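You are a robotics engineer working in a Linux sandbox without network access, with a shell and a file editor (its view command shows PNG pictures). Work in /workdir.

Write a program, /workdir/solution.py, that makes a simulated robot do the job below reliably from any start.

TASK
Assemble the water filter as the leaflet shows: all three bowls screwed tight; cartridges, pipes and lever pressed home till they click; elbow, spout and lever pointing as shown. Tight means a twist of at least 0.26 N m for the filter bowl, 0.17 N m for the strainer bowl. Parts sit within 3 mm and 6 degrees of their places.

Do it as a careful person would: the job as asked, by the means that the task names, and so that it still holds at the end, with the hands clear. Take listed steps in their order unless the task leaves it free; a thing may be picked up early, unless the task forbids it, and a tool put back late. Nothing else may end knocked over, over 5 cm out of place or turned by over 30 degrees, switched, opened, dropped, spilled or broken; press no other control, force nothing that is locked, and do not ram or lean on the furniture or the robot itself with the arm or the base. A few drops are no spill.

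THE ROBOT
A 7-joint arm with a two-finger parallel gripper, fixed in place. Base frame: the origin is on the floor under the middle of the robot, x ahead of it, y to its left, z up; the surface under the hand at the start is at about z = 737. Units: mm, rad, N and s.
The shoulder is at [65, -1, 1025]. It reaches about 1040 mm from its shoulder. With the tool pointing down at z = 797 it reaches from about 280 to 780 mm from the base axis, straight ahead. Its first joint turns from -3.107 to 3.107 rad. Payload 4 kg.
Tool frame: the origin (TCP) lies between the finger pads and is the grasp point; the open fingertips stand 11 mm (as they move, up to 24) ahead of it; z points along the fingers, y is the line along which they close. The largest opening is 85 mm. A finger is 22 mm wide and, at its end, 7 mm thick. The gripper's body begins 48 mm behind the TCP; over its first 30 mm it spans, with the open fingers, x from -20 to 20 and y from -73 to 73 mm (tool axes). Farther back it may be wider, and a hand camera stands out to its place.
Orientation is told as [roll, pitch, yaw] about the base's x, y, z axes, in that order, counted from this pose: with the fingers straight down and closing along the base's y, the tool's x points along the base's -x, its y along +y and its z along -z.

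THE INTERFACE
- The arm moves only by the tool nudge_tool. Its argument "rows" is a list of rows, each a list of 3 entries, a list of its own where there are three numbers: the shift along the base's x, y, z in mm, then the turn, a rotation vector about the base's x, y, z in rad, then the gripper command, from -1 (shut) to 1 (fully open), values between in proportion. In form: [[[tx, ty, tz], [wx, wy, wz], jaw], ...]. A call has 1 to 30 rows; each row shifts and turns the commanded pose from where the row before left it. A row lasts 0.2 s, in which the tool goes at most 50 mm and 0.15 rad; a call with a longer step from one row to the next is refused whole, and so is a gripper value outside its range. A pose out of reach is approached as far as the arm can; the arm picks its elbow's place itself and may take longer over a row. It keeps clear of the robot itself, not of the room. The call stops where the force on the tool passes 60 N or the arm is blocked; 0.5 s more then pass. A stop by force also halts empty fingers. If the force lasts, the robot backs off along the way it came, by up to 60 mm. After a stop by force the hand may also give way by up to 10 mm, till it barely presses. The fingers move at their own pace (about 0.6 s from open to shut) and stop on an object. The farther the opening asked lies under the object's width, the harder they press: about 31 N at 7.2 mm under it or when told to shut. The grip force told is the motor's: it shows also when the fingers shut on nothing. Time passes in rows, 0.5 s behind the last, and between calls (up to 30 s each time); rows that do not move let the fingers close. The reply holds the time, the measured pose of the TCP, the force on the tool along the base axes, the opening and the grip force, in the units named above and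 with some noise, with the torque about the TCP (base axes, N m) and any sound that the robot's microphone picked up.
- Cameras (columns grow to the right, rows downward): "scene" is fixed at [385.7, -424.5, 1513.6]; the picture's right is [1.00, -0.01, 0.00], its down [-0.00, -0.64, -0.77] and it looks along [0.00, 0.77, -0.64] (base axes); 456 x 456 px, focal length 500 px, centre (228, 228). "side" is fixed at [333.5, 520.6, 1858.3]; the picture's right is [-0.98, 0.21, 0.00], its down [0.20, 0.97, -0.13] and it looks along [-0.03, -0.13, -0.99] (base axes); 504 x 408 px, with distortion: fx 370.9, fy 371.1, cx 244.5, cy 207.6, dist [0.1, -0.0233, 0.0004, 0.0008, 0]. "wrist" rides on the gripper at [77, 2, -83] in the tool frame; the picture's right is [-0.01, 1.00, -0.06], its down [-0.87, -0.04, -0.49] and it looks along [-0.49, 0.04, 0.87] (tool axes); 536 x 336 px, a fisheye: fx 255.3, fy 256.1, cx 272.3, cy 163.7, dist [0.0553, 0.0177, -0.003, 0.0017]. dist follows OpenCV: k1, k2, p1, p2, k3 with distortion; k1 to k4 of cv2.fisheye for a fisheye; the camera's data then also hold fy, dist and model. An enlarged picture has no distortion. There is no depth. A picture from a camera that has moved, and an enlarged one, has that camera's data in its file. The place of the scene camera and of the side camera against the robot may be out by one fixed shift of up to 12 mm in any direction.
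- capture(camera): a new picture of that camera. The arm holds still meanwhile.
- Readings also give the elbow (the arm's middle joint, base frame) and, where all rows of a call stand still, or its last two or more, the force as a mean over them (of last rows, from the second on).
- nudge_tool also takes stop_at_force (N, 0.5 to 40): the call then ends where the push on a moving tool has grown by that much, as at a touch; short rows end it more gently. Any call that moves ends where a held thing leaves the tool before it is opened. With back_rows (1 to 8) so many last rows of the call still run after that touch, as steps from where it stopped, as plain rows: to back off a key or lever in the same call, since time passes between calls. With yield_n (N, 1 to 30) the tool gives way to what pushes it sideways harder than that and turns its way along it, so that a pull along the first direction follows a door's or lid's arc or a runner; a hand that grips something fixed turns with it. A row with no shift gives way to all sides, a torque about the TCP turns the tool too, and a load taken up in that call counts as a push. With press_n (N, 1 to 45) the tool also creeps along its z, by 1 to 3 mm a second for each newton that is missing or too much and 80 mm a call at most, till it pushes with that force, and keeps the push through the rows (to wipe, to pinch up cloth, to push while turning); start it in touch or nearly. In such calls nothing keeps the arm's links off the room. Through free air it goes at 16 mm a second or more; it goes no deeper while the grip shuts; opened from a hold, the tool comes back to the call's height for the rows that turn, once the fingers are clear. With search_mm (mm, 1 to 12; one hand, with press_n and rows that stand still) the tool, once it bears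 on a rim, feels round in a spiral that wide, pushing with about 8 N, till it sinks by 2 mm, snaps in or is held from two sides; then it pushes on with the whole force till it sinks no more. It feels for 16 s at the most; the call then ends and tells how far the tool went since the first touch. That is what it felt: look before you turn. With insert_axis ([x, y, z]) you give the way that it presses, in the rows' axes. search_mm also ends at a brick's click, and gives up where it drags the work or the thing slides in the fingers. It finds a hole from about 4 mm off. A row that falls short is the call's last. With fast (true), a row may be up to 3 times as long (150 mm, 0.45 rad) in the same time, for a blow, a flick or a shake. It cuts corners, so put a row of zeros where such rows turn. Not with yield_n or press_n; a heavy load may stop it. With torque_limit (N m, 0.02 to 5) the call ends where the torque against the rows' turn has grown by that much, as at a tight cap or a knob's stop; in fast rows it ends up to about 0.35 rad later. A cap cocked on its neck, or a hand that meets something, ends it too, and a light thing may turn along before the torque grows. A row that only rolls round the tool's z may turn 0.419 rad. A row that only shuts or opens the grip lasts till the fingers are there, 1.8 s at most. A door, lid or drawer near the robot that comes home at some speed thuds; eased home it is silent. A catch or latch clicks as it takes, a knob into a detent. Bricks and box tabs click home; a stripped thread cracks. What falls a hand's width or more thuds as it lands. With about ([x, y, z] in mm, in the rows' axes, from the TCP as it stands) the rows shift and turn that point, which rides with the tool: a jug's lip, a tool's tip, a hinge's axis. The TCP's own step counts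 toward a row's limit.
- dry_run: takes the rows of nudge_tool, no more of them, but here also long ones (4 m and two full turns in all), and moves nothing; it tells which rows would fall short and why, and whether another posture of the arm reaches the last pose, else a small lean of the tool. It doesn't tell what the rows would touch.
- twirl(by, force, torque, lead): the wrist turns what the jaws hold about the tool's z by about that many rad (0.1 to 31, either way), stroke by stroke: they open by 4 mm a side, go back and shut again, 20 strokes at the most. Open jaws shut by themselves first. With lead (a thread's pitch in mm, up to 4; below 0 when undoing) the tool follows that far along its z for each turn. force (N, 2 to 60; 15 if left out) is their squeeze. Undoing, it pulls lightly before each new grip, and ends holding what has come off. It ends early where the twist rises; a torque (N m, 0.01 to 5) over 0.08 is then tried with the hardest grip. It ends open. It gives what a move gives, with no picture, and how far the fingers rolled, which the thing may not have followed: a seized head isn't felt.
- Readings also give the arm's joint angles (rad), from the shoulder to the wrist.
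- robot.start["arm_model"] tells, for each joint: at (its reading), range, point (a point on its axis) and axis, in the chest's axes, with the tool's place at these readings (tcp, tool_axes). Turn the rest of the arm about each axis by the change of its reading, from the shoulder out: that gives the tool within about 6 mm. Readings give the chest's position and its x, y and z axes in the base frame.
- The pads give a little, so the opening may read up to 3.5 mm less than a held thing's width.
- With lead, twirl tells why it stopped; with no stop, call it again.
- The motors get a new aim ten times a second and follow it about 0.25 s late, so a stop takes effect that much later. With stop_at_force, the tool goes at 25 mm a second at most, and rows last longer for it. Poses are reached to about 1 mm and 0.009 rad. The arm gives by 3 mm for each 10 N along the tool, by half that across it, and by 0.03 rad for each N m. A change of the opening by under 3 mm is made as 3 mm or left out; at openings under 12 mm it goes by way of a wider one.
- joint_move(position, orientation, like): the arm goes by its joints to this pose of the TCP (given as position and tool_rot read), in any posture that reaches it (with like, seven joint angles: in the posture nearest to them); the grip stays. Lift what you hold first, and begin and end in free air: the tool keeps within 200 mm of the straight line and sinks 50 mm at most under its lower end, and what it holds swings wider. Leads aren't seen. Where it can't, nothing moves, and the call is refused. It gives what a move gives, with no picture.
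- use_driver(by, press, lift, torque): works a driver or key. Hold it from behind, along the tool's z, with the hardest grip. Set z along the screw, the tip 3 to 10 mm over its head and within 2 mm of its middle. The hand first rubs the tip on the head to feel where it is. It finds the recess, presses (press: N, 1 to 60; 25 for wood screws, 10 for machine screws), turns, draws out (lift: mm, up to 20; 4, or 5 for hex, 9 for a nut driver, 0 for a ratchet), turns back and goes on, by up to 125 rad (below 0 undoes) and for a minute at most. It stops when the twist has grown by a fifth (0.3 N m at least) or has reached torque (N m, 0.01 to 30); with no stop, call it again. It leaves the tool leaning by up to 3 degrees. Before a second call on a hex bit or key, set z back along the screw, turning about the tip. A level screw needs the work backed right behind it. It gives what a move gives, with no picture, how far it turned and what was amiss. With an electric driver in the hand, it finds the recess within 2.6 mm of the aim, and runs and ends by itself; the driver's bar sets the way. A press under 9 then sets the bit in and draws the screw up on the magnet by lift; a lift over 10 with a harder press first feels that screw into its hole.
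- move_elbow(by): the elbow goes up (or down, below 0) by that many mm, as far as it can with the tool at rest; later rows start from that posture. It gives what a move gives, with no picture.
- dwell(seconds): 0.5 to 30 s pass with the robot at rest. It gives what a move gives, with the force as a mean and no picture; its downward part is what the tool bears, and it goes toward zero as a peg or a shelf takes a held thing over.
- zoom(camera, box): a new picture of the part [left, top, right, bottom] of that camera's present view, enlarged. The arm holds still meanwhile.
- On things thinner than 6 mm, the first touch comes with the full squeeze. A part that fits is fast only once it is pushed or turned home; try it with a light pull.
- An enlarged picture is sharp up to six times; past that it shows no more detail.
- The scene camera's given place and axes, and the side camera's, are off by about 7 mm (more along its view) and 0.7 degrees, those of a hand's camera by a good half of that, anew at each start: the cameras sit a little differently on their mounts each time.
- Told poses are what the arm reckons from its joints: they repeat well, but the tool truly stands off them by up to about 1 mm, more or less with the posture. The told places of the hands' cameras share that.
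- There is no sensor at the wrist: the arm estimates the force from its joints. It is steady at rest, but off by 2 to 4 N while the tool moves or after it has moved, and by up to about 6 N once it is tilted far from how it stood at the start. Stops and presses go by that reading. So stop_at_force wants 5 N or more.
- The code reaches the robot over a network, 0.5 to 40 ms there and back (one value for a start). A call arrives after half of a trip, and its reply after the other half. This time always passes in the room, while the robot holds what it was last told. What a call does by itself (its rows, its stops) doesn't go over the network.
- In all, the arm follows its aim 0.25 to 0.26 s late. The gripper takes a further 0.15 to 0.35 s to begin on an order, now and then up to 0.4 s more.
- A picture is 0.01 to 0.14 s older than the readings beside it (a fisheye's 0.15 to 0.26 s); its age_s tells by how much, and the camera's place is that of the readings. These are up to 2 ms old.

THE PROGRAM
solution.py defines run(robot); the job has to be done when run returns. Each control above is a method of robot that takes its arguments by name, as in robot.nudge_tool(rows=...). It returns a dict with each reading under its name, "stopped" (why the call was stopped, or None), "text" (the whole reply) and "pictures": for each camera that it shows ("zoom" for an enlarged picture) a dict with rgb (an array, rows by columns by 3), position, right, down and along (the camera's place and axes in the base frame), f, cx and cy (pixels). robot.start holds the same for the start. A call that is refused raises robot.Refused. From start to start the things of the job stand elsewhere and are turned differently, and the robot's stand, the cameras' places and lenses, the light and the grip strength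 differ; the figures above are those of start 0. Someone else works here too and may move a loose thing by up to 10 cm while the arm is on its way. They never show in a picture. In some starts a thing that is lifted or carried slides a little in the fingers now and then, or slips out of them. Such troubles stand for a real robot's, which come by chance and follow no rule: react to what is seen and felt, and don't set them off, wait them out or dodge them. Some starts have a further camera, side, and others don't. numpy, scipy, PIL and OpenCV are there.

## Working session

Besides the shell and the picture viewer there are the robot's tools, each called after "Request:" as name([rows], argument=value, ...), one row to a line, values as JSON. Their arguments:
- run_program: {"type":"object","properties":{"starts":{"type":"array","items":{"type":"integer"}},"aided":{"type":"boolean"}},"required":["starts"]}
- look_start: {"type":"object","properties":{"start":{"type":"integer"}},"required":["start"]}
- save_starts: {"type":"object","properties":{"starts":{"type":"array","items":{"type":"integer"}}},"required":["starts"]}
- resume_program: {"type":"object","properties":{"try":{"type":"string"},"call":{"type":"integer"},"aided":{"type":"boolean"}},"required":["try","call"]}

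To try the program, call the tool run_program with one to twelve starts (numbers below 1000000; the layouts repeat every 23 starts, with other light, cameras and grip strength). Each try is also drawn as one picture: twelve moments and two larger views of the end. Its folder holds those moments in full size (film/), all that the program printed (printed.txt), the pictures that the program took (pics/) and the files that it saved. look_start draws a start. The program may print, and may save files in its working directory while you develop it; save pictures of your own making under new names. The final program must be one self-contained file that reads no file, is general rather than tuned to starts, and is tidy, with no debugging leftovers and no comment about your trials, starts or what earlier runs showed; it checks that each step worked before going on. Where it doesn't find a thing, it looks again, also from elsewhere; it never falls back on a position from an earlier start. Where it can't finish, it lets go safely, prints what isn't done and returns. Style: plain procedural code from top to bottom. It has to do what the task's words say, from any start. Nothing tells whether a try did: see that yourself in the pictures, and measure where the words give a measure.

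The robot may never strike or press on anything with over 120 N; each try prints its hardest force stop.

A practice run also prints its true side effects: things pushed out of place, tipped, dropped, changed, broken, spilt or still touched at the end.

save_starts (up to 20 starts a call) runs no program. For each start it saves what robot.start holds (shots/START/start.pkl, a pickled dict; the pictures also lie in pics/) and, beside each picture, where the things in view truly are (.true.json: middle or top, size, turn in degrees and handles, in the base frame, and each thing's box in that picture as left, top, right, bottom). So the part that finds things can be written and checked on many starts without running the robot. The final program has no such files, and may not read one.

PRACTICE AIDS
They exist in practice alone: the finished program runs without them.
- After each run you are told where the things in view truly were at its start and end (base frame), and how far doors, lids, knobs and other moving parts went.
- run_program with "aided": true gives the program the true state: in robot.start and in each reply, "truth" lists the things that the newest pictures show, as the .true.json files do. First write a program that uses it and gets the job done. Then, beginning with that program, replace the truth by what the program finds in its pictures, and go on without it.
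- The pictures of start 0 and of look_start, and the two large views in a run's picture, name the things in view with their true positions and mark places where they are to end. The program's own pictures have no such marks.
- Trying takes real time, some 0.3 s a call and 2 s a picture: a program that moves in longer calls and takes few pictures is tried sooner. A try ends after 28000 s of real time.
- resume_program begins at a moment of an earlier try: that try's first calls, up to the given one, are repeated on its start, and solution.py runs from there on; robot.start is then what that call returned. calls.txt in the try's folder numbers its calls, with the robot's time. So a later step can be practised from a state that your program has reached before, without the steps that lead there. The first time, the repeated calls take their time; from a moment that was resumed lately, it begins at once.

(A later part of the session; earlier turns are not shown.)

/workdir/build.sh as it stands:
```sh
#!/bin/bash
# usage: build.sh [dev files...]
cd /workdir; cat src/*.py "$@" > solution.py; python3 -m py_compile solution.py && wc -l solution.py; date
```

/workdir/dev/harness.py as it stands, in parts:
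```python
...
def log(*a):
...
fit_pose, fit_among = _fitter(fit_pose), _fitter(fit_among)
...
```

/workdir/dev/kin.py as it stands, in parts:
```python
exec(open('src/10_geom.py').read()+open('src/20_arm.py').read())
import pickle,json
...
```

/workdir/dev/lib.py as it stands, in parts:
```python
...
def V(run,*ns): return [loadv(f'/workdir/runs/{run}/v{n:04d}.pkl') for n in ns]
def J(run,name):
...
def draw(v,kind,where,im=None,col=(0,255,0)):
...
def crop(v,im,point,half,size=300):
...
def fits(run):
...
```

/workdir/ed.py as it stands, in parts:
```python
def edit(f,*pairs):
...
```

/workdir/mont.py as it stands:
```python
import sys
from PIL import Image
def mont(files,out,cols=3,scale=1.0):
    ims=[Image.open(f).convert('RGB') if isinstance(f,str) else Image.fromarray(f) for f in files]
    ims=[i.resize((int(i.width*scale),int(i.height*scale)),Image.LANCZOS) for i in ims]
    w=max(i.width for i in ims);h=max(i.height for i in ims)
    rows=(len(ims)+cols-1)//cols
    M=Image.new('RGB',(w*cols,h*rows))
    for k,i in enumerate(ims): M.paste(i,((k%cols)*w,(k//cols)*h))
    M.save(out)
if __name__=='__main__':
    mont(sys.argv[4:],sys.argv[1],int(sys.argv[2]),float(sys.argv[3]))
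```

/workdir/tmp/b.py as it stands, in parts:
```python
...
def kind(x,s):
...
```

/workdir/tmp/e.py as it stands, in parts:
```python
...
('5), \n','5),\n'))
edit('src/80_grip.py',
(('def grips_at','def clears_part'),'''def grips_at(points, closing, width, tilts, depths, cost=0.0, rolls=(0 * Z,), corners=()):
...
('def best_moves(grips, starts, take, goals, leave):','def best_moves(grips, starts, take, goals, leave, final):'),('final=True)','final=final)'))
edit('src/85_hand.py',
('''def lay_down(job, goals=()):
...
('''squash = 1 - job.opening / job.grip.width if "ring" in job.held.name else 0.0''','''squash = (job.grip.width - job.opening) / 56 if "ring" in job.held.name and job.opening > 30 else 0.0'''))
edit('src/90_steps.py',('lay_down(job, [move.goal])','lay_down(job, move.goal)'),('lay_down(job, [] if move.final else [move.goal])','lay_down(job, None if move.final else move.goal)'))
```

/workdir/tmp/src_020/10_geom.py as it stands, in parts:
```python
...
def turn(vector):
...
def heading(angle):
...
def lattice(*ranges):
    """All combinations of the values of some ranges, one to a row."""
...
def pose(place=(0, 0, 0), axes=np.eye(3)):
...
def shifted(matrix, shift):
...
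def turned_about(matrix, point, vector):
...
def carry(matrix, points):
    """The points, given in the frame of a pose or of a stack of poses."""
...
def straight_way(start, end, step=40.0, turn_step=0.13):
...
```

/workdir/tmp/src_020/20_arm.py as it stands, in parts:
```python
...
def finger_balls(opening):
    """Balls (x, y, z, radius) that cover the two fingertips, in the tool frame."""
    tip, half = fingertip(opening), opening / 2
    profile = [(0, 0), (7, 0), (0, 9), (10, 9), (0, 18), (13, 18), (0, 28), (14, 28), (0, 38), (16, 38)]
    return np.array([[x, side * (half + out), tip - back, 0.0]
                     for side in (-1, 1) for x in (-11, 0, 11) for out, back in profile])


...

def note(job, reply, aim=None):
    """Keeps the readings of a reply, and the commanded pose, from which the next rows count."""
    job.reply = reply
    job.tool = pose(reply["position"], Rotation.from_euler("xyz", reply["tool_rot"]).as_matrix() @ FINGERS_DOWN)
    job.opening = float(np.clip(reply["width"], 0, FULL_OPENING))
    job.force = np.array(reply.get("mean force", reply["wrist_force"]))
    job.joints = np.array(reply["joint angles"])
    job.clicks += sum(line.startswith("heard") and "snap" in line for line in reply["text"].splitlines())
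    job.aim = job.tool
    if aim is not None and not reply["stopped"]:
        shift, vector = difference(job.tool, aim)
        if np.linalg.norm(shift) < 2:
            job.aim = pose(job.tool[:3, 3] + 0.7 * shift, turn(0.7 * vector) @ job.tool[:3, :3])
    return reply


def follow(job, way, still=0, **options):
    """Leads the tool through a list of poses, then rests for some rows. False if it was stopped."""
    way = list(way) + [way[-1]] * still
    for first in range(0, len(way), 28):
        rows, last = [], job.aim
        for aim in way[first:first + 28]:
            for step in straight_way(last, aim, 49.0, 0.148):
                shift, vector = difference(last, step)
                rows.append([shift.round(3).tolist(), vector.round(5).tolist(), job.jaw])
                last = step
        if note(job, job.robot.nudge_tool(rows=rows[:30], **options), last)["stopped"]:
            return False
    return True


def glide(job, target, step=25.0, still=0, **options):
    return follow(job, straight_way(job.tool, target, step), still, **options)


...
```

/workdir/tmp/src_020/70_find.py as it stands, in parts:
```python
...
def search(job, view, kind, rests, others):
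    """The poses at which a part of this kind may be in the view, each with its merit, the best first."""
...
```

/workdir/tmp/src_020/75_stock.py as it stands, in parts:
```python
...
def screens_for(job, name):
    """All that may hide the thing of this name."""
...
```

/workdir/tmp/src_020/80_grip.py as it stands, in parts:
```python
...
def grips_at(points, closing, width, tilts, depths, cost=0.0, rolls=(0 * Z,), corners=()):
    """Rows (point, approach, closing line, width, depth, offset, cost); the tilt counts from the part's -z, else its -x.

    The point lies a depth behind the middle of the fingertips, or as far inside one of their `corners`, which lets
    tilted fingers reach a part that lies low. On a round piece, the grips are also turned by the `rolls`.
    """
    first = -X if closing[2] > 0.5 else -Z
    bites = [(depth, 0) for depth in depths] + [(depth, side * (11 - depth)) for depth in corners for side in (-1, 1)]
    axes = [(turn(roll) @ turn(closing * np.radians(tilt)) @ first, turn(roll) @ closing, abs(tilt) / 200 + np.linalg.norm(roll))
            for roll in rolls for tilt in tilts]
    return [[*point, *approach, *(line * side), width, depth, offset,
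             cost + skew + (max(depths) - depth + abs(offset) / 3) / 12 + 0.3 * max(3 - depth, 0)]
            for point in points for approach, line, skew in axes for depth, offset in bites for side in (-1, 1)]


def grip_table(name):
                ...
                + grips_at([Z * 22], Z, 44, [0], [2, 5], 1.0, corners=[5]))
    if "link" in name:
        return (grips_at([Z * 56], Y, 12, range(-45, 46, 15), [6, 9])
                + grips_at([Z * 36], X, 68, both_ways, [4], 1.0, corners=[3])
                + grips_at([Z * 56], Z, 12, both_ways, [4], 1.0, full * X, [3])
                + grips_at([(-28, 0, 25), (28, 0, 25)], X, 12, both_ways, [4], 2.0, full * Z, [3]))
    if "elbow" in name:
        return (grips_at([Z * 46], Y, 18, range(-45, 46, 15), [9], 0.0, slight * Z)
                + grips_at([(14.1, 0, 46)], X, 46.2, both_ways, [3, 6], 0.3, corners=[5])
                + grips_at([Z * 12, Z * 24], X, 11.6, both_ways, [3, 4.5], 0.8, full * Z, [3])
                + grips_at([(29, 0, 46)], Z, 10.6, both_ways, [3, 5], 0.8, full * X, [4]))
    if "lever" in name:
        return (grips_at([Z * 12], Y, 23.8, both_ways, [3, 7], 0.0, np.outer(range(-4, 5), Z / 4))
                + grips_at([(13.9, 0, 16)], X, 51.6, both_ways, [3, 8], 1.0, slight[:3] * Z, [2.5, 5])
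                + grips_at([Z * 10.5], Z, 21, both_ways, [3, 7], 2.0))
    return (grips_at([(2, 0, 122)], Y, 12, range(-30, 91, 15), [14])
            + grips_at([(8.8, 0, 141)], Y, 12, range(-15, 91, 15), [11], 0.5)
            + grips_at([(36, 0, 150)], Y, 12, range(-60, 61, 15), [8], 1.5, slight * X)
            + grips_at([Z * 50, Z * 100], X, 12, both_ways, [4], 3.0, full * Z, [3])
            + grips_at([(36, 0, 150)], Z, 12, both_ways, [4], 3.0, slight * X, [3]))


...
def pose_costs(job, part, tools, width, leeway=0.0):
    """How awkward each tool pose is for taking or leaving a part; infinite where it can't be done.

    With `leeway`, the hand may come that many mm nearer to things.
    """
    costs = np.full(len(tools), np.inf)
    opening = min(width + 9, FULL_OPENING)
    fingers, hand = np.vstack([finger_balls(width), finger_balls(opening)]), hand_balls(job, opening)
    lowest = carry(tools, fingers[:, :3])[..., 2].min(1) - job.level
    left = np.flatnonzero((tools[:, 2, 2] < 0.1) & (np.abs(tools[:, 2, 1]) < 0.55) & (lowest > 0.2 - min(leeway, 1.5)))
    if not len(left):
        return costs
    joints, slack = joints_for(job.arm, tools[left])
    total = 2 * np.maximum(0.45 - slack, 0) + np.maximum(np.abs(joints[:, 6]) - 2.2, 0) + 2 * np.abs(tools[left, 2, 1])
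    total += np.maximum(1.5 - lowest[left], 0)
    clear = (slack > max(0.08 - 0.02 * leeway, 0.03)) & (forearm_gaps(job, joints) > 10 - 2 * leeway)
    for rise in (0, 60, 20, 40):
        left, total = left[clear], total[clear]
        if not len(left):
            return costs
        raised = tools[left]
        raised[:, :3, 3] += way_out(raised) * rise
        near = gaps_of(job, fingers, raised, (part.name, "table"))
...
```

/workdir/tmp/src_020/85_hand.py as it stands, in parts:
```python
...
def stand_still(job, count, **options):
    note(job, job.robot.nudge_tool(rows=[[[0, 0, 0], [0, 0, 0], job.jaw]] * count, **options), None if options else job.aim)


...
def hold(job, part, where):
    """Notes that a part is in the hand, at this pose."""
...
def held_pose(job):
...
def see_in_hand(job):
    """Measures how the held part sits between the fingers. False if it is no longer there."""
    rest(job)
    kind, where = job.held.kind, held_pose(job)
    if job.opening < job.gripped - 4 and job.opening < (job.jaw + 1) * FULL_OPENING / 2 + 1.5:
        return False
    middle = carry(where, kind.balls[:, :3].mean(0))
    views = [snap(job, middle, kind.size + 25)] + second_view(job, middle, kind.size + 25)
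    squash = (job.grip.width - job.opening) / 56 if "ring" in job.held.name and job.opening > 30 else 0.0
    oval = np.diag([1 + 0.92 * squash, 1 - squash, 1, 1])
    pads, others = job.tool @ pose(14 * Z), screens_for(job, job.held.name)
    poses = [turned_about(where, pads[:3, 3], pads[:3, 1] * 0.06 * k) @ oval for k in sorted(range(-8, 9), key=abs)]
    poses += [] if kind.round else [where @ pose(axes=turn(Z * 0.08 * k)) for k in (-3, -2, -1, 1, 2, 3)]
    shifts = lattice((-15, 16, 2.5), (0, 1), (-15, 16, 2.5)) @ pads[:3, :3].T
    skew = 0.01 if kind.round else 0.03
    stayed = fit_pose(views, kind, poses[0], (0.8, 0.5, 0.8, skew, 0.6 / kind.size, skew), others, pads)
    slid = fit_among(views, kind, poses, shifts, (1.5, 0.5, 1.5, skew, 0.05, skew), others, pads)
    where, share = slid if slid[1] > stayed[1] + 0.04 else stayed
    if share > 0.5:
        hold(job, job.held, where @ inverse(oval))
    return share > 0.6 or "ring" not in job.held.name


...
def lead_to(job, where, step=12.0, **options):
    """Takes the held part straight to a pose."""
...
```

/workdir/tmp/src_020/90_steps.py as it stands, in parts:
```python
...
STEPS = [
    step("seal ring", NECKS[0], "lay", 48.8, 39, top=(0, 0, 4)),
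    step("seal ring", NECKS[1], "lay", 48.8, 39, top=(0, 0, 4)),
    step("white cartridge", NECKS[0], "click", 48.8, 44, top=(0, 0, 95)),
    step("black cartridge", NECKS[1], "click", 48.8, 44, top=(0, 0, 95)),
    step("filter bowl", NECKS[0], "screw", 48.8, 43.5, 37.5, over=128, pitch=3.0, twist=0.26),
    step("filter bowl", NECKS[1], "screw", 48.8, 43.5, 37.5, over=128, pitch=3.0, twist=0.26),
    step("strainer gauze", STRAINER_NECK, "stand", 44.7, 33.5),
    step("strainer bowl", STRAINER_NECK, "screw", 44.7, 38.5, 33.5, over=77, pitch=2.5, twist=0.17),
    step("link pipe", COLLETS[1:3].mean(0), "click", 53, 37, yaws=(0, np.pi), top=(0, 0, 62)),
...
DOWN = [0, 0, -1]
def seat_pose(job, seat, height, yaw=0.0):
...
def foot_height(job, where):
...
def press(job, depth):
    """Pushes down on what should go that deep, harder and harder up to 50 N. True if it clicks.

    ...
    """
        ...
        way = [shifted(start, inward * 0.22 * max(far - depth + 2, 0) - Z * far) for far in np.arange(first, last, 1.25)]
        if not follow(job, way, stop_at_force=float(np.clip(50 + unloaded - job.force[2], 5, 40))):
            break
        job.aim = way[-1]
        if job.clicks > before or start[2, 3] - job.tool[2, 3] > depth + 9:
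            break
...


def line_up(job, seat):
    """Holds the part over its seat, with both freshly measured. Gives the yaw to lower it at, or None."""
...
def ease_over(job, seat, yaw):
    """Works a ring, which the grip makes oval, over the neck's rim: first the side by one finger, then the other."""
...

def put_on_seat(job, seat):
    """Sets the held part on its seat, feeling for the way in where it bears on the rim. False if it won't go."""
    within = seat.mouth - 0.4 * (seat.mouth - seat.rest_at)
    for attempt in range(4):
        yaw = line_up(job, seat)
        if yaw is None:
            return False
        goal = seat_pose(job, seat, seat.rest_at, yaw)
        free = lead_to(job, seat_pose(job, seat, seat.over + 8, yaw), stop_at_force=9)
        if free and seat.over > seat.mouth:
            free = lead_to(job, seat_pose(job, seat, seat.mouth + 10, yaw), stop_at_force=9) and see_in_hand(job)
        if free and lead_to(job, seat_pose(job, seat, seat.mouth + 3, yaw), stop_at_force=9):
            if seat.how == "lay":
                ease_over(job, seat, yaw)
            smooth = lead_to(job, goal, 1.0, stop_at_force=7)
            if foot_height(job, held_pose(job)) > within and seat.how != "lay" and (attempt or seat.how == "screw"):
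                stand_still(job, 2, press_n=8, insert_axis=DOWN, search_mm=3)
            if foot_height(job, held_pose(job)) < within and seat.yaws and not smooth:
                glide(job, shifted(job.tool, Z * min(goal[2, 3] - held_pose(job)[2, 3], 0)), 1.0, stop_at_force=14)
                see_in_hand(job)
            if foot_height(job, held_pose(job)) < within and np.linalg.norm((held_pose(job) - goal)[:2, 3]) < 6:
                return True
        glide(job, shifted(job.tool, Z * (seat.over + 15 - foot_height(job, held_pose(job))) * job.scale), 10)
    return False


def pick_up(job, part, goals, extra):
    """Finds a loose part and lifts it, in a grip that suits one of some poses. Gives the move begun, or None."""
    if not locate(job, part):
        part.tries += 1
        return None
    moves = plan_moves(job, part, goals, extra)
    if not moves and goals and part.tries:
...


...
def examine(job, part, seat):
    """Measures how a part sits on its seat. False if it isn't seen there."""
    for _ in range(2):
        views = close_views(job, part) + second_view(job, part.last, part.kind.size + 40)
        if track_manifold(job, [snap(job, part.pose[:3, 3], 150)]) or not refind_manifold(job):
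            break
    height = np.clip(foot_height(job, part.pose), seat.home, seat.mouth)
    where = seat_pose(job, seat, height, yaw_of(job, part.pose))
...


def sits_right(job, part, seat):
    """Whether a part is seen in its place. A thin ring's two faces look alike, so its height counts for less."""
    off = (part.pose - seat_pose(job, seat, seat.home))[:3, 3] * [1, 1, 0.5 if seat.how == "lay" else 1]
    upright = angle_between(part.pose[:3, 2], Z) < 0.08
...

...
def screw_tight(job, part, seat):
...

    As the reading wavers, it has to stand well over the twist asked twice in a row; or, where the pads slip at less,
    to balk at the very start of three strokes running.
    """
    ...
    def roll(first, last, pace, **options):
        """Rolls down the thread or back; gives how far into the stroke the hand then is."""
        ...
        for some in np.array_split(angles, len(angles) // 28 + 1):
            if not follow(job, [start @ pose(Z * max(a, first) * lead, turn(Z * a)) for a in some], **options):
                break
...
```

View /workdir/tmp/a.png

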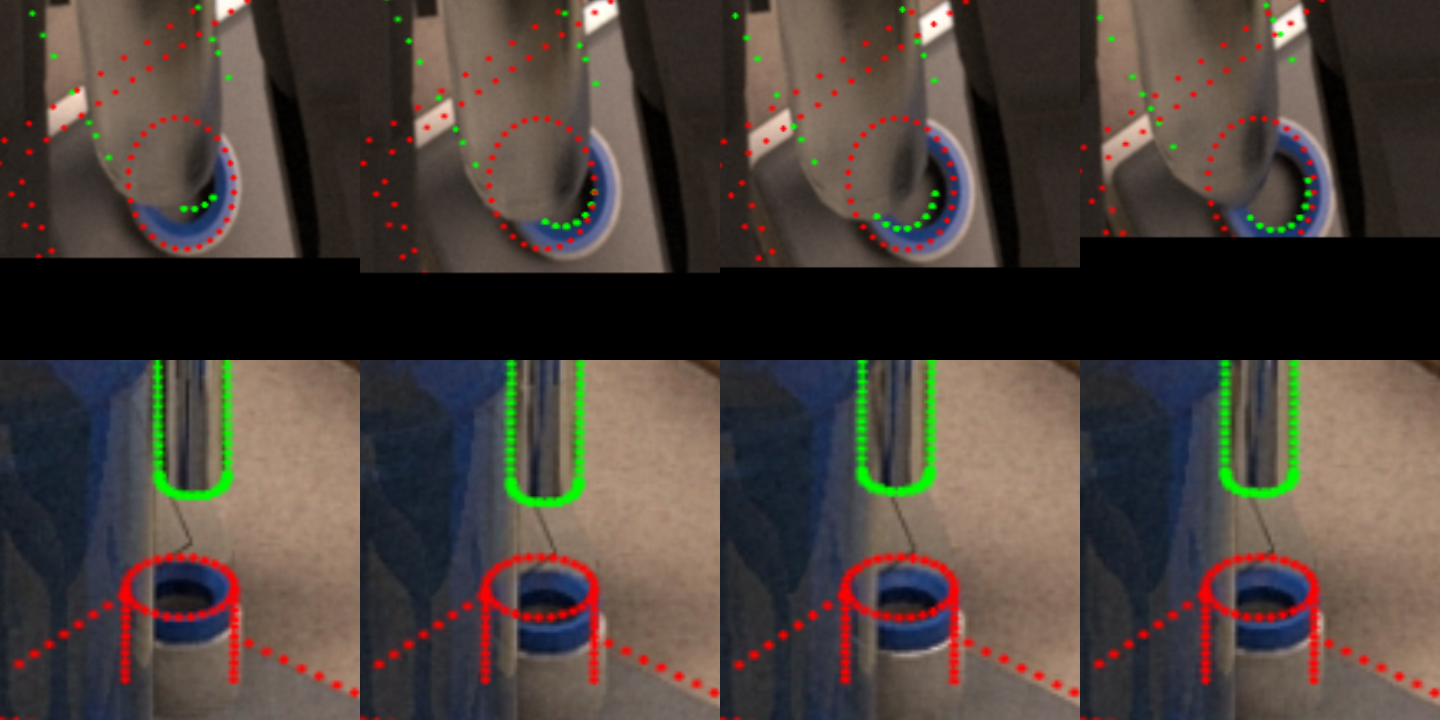

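```bash
cd /workdir && python - <<'E'
exec(open('ed.py').read())
edit('src/85_hand.py',
('''    poses += [] if kind.round else [where @ pose(axes=turn(Z * 0.08 * k)) for k in (-3, -2, -1, 1, 2, 3)]
''','''    for k in () if kind.round else (-4, -3, -2, -1, 1, 2, 3, 4):
        poses += [where @ pose(axes=turn(Z * 0.08 * k)), turned_about(where, pads[:3, 3], where[:3, 0] * 1.8 * k / kind.size)]
'''),
('''    note(job, job.robot.nudge_tool(rows=[[[0, 0, 0], [0, 0, 0], job.jaw]] * count, **options), None if options else job.aim)
''','''    reply = job.robot.nudge_tool(rows=[[[0, 0, 0], [0, 0, 0], job.jaw]] * count, **options)
    note(job, reply, None if options else job.aim, braced=True)
'''))
edit('src/20_arm.py',
('''def note(job, reply, aim=None):
    """Keeps the readings of a reply, and the commanded pose, from which the next rows count."""
''','''def note(job, reply, aim=None, braced=False):
    """Keeps the readings of a reply, and the commanded pose, from which the next rows count.

    That pose is drawn toward the measured one, so that small misses are made up for; but not while the hand is
    `braced` against something, where that would build up a force.
    """
'''),
('''        if np.linalg.norm(shift) < 2:
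            job.aim = pose(''','''        if braced:
            job.aim = aim
        elif np.linalg.norm(shift) < 2:
            job.aim = pose('''),
('''def follow(job, way, still=0, **options):
    """Leads the tool through a list of poses, then rests for some rows. False if it was stopped."""
    way = list(way) + [way[-1]] * still
''','''def follow(job, way, braced=False, **options):
    """Leads the tool through a list of poses. False if it was stopped."""
'''),
('''**options), last)["stopped"]''','''**options), last, braced)["stopped"]'''),
('''def glide(job, target, step=25.0, still=0, **options):
    return follow(job, straight_way(job.tool, target, step), still, **options)''','''def glide(job, target, step=25.0, **options):
    return follow(job, straight_way(job.tool, target, step), **options)'''),
('''                     for side in (-1, 1) for x in (-11, 0, 11) for out, back in profile])''',
'''                     for side in (-1, 1) for out, back in profile for x in np.linspace(-11, 11, 3 if out + back else 5)])'''))
edit('src/90_steps.py',
('''        if not follow(job, way, stop_at_force=float(np.clip(50 + unloaded - job.force[2], 5, 40))):
            break
        job.aim = way[-1]
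''','''        if not follow(job, way, braced=True, stop_at_force=float(np.clip(50 + unloaded - job.force[2], 5, 40))):
            break
'''),
('''for a in some], **options):''','''for a in some], braced=True, **options):'''),
('''            for _ in range(2):
                if job.reply["stopped"]:
                    angle = roll(angle, min(angle + 0.2, sweep + 0.03), 0.008, torque_limit=seat.twist + 0.25)
                    tight = "torque" in str(job.reply["stopped"])
''','''            proof = 0
            while "torque" in str(job.reply["stopped"]) and not tight:
                before, angle = angle, roll(angle, min(angle + 0.2, sweep + 0.03), 0.008, torque_limit=seat.twist + 0.25)
                proof += 1.5 if angle - before < 0.05 else 1
                tight = proof >= 4 and "torque" in str(job.reply["stopped"])
'''),
('''it has to stand well over the twist asked twice in a row; or, where the pads slip at less,
    to balk at the very start of three strokes running.''','''it has to stand well over the twist asked three or four times in a row; or, where the pads
    slip at less, to balk at the very start of three strokes running.'''),
('48.8, 43.5, 37.5,','48.8, 43.5, 37.8,'),('44.7, 38.5, 33.5,','44.7, 38.5, 32.7,'),
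('''    """Whether a part is seen in its place. A thin ring's two faces look alike, so its height counts for less."""
    off = (part.pose - seat_pose(job, seat, seat.home))[:3, 3] * [1, 1, 0.5 if seat.how == "lay" else 1]''',
'''    """Whether a part is seen in its place. The height counts for less where it shows badly or a click vouches for it."""
    off = (part.pose - seat_pose(job, seat, seat.home))[:3, 3] * [1, 1, 0.5 if seat.how in ("lay", "click") else 1]'''))
edit('src/80_grip.py',
('''X, 46.2, both_ways, [3, 6], 0.3, corners=[5])''','''X, 46.2, both_ways, [4.5, 6], 0.3, slight[:3] * Z / 2, [4.5, 6])'''),
('''Y, 12, range(-30, 91, 15), [14])''','''Y, 12, range(-30, 46, 15), [14])'''),
('''0.3 * max(3 - depth, 0)]''','''0.4 * max(4 - depth, 0)]'''),
('''(lowest > 0.2 - min(leeway, 1.5))''','''(lowest > -0.2 - min(leeway, 1.1))'''),
('''np.maximum(1.5 - lowest[left], 0)''','''np.maximum(1.0 - lowest[left], 0)'''))
E
grep -n "still=" src/*.py; cat > tmp/t_h.py <<'E'
exec(open('/workdir/dev/lib.py').read())
run='020_start48'; job=J(run,'11'); F=fits(run); part=job.parts['curved spout']; k=part.kind; ims=[]
rest=lambda job:None
for a in (747,755,765,776,795):
    vs=V(run,a,a+1); g=[f for f in F if f[0]=='see_in_hand' and a in f[1]][0][2]
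    job.tool=vs[0].tool; hold(job,part,g); job.opening=job.gripped=12; job.grip=Record(width=12)
    snap=lambda *x:vs[0]; second_view=lambda *x:[vs[1]]
    see_in_hand(job); w=held_pose(job); print(a,(w-g)[:3,3],fit_pose(vs,k,w,(.01,)*6,screens_for(job,part.name))[1])
    ims.append(crop(vs[0],draw(vs[0],k,w),w[:3,3],32,280))
Image.fromarray(np.hstack(ims)).save('/workdir/tmp/a.png')
E
OMP_NUM_THREADS=1 python tmp/t_h.py
```

```text
747 [-1.93 -0.73  1.14] 0.713498176450913
755 [-1.48 -1.24  0.08] 0.8144608199748014
765 [-0.44  0.36  0.14] 0.8104337016402889
776 [ 0.39  0.51 -0.01] 0.7002766081462621
795 [-0.22 -0.24  0.1 ] 0.7278959799203217
```

View /workdir/tmp/a.png

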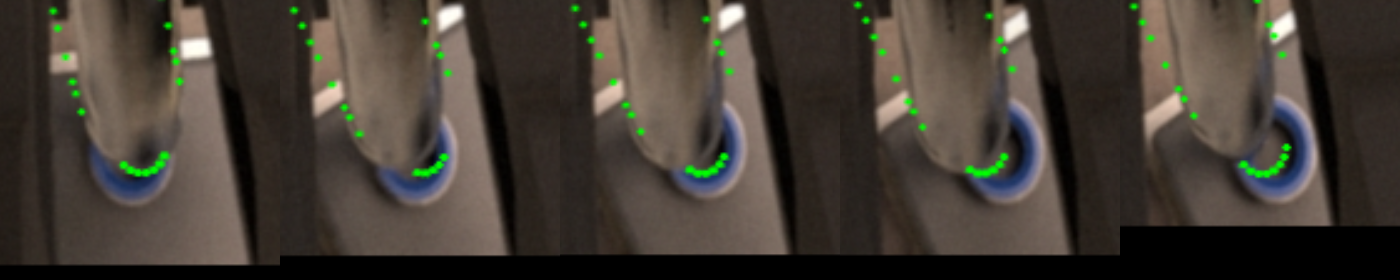

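```bash
cd /workdir && cat > dev/t_man.py <<'E'
exec(open('/workdir/dev/lib.py').read())
import re,collections
cases=[]
for d in sorted(glob.glob('/workdir/runs/%s*'%sys.argv[1])):
    run=os.path.basename(d); t=open(d+'/log.txt').read()
    at=[int(x) for x in re.findall(r'== checkpoint \d+ (\d+)',t)]; s=J(run,'1').scale
    for who,ns,g,w,q in fits(run):
        if who!='track_manifold' or ns[0]<at[0]: continue
        k=sum(a<=ns[0] for a in at)-1
        T=[x for n in ns for x in (pickle.load(open(f'{d}/v{n:04d}.pkl','rb'))['truth'] or []) if x['name']=='filter manifold']
        if T: cases.append(dict(run=run,k=k,ns=ns,g=g,w=w,q=q,T=T[0],s=s))
print(cases[0]['T']); pickle.dump(cases,open('/workdir/tmp/man.pkl','wb')); print(len(cases))
E
OMP_NUM_THREADS=1 python dev/t_man.py 020
```

```text
{'name': 'filter manifold', 'centre': [311.0, 361.0, 764.0], 'size': [323.0, 133.0, 53.0], 'yaw': 136.0, 'tilt': 0, 'foot_top_z': [737.0, 791.0]}
368
```

```bash
cd /workdir && cat > tmp/t_m2.py <<'E'
exec(open('/workdir/dev/lib.py').read())
C=pickle.load(open('tmp/man.pkl','rb'))
for k in range(12):
    out=[]
    for run in sorted({c['run'] for c in C}):
        cs=[c for c in C if c['run']==run and c['k']==k]; p=np.array([*STEPS[k].place,50])*cs[0]['s']
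        ref=[c for c in cs if len(c['ns'])==1][0]; a=cs[0]
        e=lambda w:np.linalg.norm(carry(w,p)-carry(ref['w'],p))
        out.append('%.1f>%.1f'%(e(a['g']),e(a['w'])))
    print(k,' '.join(out))
E
OMP_NUM_THREADS=1 python tmp/t_m2.py
```

```text
0 0.3>0.3 0.5>0.6 0.5>0.3 0.5>0.6 0.6>1.4 0.6>0.5 0.4>0.5 0.3>0.2 0.4>0.6 0.5>0.5 0.6>0.3 0.3>0.1
1 0.3>0.6 0.1>0.0 0.6>0.1 0.7>0.6 0.5>1.4 0.7>0.3 0.5>0.5 0.2>0.2 0.4>0.6 1.1>0.3 0.8>0.5 0.4>0.1
2 0.1>0.0 0.4>0.3 0.7>0.3 0.9>0.5 2.0>1.4 0.9>1.2 0.6>0.3 0.5>0.4 0.2>0.7 1.2>0.5 0.9>0.1 0.3>0.2
3 0.5>0.6 0.2>0.5 0.8>0.5 0.9>0.4 1.8>0.4 0.5>1.2 0.2>0.2 0.5>0.4 0.4>0.5 0.5>1.3 0.3>0.8 0.4>0.7
4 0.3>0.2 0.5>0.3 0.5>1.7 0.5>0.8 2.6>1.8 0.9>1.0 0.5>0.5 1.2>1.1 0.9>1.2 0.4>0.9 0.1>0.4 0.2>0.2
5 0.6>0.5 0.4>1.2 0.1>0.6 0.5>0.5 0.4>2.2 1.4>0.6 0.3>0.2 0.8>0.4 0.5>0.7 0.5>0.2 0.4>0.7 0.5>0.6
6 0.6>0.4 0.8>0.6 0.4>0.4 2.5>0.5 0.6>1.3 0.8>0.3 0.6>0.1 0.5>0.5 0.5>0.5 0.5>0.4 0.3>0.4 0.1>0.4
7 0.2>0.5 0.3>0.3 0.4>0.6 0.9>0.6 1.9>2.8 0.8>1.2 0.4>1.2 0.2>0.1 0.2>0.3 0.4>1.5 0.7>0.8 0.1>0.3
8 0.2>0.3 1.3>1.4 1.4>1.3 0.8>0.4 1.6>1.3 1.4>1.7 1.9>2.1 0.6>1.3 1.6>1.6 1.3>0.1 1.3>0.5 1.0>0.9
9 0.7>1.1 1.6>1.1 2.4>1.8 0.2>1.2 2.4>2.9 1.3>1.2 4.3>2.7 1.7>1.1 2.2>1.7 0.6>0.3 1.7>0.5 2.0>0.8
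10 0.4>0.3 0.1>0.3 1.3>0.3 1.5>0.2 3.7>0.9 1.4>1.6 1.9>0.0 0.3>0.1 1.1>1.9 1.5>0.1 1.3>0.2 0.3>0.3
11 0.6>0.7 0.7>0.5 1.3>1.2 0.7>0.4 2.7>3.3 1.4>1.2 1.0>0.8 0.2>0.2 0.3>0.4 2.2>1.6 1.1>0.6 0.9>0.9
```

```bash
cd /workdir && cat > dev/puts.py <<'E'
import re,glob,sys
for d in sum((sorted(glob.glob(f'/workdir/runs/{a}*')) for a in sys.argv[1:]),[]):
    out=[];s=''
    for l in open(d+'/log.txt'):
        if re.search(r'fit track_manifold v\[\d+, ',l): s+='t'
        if "'stop_at_force': 7" in l and 'stopped' in l and s: s+='x'
        if 'search_mm' in l: s+='s'
        if l.startswith('STEP'): out.append(s.ljust(4)); s=''
    print(d.split('start')[1].rjust(3),' '.join(out))
E
python dev/puts.py 018 020
```

```text
 10 tttx
 11 t    t    t    t    txs  t    t    t    t    t    t   
 23 tx   t    t    t    tx   t    t    tx   t    txtx txtxs t   
 24 t    t    t    t    tx   t    t    t    t    txtxs txt  t   
 25 tt  
 26 t    t   
 28 t    t    t    t    t    t    t    t    t        
 30 t    t    t    t    t    t    t    t    t    t    t    t   
  4 t    t    t    t    t    t    t    txs  t    t    t    t   
  6 tt  
  8 t    t    t    t    tx   txs  t    t    t    txtxs t    t   
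  9 t    t    t    t    t    t    t    t    t    txt  t    t   
 46 t    t    t    t    t    t    t    tx   t    txt  txt  tx  
 47 t    t    t    t    t    t    t    t    t    t    t    t   
 48 t    t    t    t    t    t    t    t    t    tx   txt  txtxstxstxstxtxs
 49 t    t    t    t    t    tx   t    tx   t    t    txt  t   
 50 t    t    t    t    t    t    t    txs  t    t    t    txt 
 51 t    t    t    t    t    tx   t    t    t    t    t    t   
 52 t    t    t    t    t    t    t    tx   t    txtxstxstxstxt t    t   
 53 t    t    t    t    tx   t    t    t    t    t    t    t   
 54 t    t    t    t    t    t    t    t    t    tx   t    t   
 55 t    t    t    t    t    t    t    t    t    t    t    tx  
 56 t    t    t    t    t    t    t    t    t    t    t    t   
 57 t    t    t    t    t    tx   t    t    t    t    t    t   
```

```bash
cd /workdir && python - <<'E'
exec(open('ed.py').read())
edit('src/85_hand.py',
(('    for k in () if kind.round else (-4','    shifts = lattice((-15'),'''    poses += [] if kind.round else [where @ pose(axes=turn(Z * 0.08 * k)) for k in range(-5, 6) if k]
'''))
edit('src/90_steps.py',
(('def put_on_seat','def pick_up'),'''def put_on_seat(job, seat):
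    """Sets the held part on its seat. False if it won't go.

    Where it bears on the rim, the hand feels for the way in; the later attempts also begin a little to each side.
    """
    entered = seat.mouth - 0.4 * (seat.mouth - seat.rest_at)
    for attempt in range(5):
        yaw = line_up(job, seat)
        if yaw is None:
            return False
        aside = heading(2.1 * attempt) * (1.3 if attempt > 1 else 0.0)
        high, near, close, goal = (shifted(seat_pose(job, seat, height, yaw), aside)
                                   for height in (seat.over + 8, seat.mouth + 10, seat.mouth + 3, seat.rest_at))
        free = lead_to(job, high, stop_at_force=9)
        if free and seat.over > seat.mouth:
            free = lead_to(job, near, stop_at_force=9) and see_in_hand(job)
        if free and lead_to(job, close, stop_at_force=9):
            if seat.how == "lay":
                ease_over(job, seat, yaw)
            smooth = lead_to(job, goal, 1.0, stop_at_force=7)
            if foot_height(job, held_pose(job)) > entered and seat.how != "lay" and (attempt or seat.how == "screw"):
                stand_still(job, 2, press_n=8, insert_axis=DOWN, search_mm=3)
            if foot_height(job, held_pose(job)) < entered and seat.yaws and not smooth:
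                glide(job, shifted(job.tool, Z * min(goal[2, 3] - held_pose(job)[2, 3], 0)), 1.0, stop_at_force=14)
                see_in_hand(job)
            if foot_height(job, held_pose(job)) < entered and np.linalg.norm((held_pose(job) - goal)[:2, 3]) < 6:
                return True
        glide(job, shifted(job.tool, Z * (seat.over + 15 - foot_height(job, held_pose(job))) * job.scale), 10)
    return False


'''))
E
cat dev/t_resc.py | head -30; OMP_NUM_THREADS=1 timeout 550 python dev/t_resc.py 10:8 10:10 25:10 6:1 9:0 26:6 6:9 2>&1 | tail -30
```

```text
exec(open('/workdir/dev/lib.py').read())
cases=pickle.load(open('/workdir/tmp/cases.pkl','rb'))
want=[a.split(':') for a in sys.argv[1:]]
for c in cases:
    if [c['run'].split('start')[1],str(c['k'])] not in want: continue
    job=J(c['run'],str(c['k'])); part=job.parts[c['name']]; part.racked=False
    q,_,w=max((f[2] for f in c['fits']),key=lambda f:f[0])
    if 'ring' in part.name and w[2,2]<0: w=turned_about(w,carry(w,part.kind.middle),w[:3,0]*np.pi)
    out=[]
    for _ in range(4):
        set_pose(job,part,w); t=time.time(); m=plan_moves(job,part,*seat_goals(job,part,STEPS[c['k']]))
        if not m: out.append('NOPLAN'); break
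        m=m[0]; out.append('%s%.1f w%.0f lean%.0f %.0fs'%('P' if m.final else 'p',m.cost,m.grip.width,np.degrees(angle_between((m.start@m.grip.hold)[:3,2],-Z)),time.time()-t))
        if m.final or m.goal is None: break
        w=m.goal
    print(c['run'],c['k'],c['name'],'q%.2f'%q,out,flush=True)
019_start10 8 link pipe q0.54 ['P5.0 w12 lean15 21s']
019_start10 10 tap lever q0.75 ['p11.6 w20 lean1 44s', 'p5.0 w50 lean30 45s', 'P1.1 w50 lean15 14s']
019_start25 10 tap lever q0.87 ['p10.8 w25 lean0 51s', 'p10.3 w25 lean0 49s', 'p10.1 w25 lean0 49s', 'p7.0 w53 lean60 48s']
019_start26 6 strainer gauze q0.59 ['P5.6 w19 lean35 19s']
019_start6 1 seal ring 2 q0.90 ['P0.5 w58 lean4 5s']
019_start6 9 inlet elbow q0.73 ['p14.6 w11 lean18 82s', 'P1.2 w47 lean55 1s']
019_start9 0 seal ring 1 q0.89 ['P0.6 w56 lean15 3s']
```

```bash
cd /workdir && ./build.sh dev/harness.py dev/full.py && python -c "import ast;ast.parse(open('solution.py').read())"
```

```text
2219 solution.py
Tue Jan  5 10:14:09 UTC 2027
```

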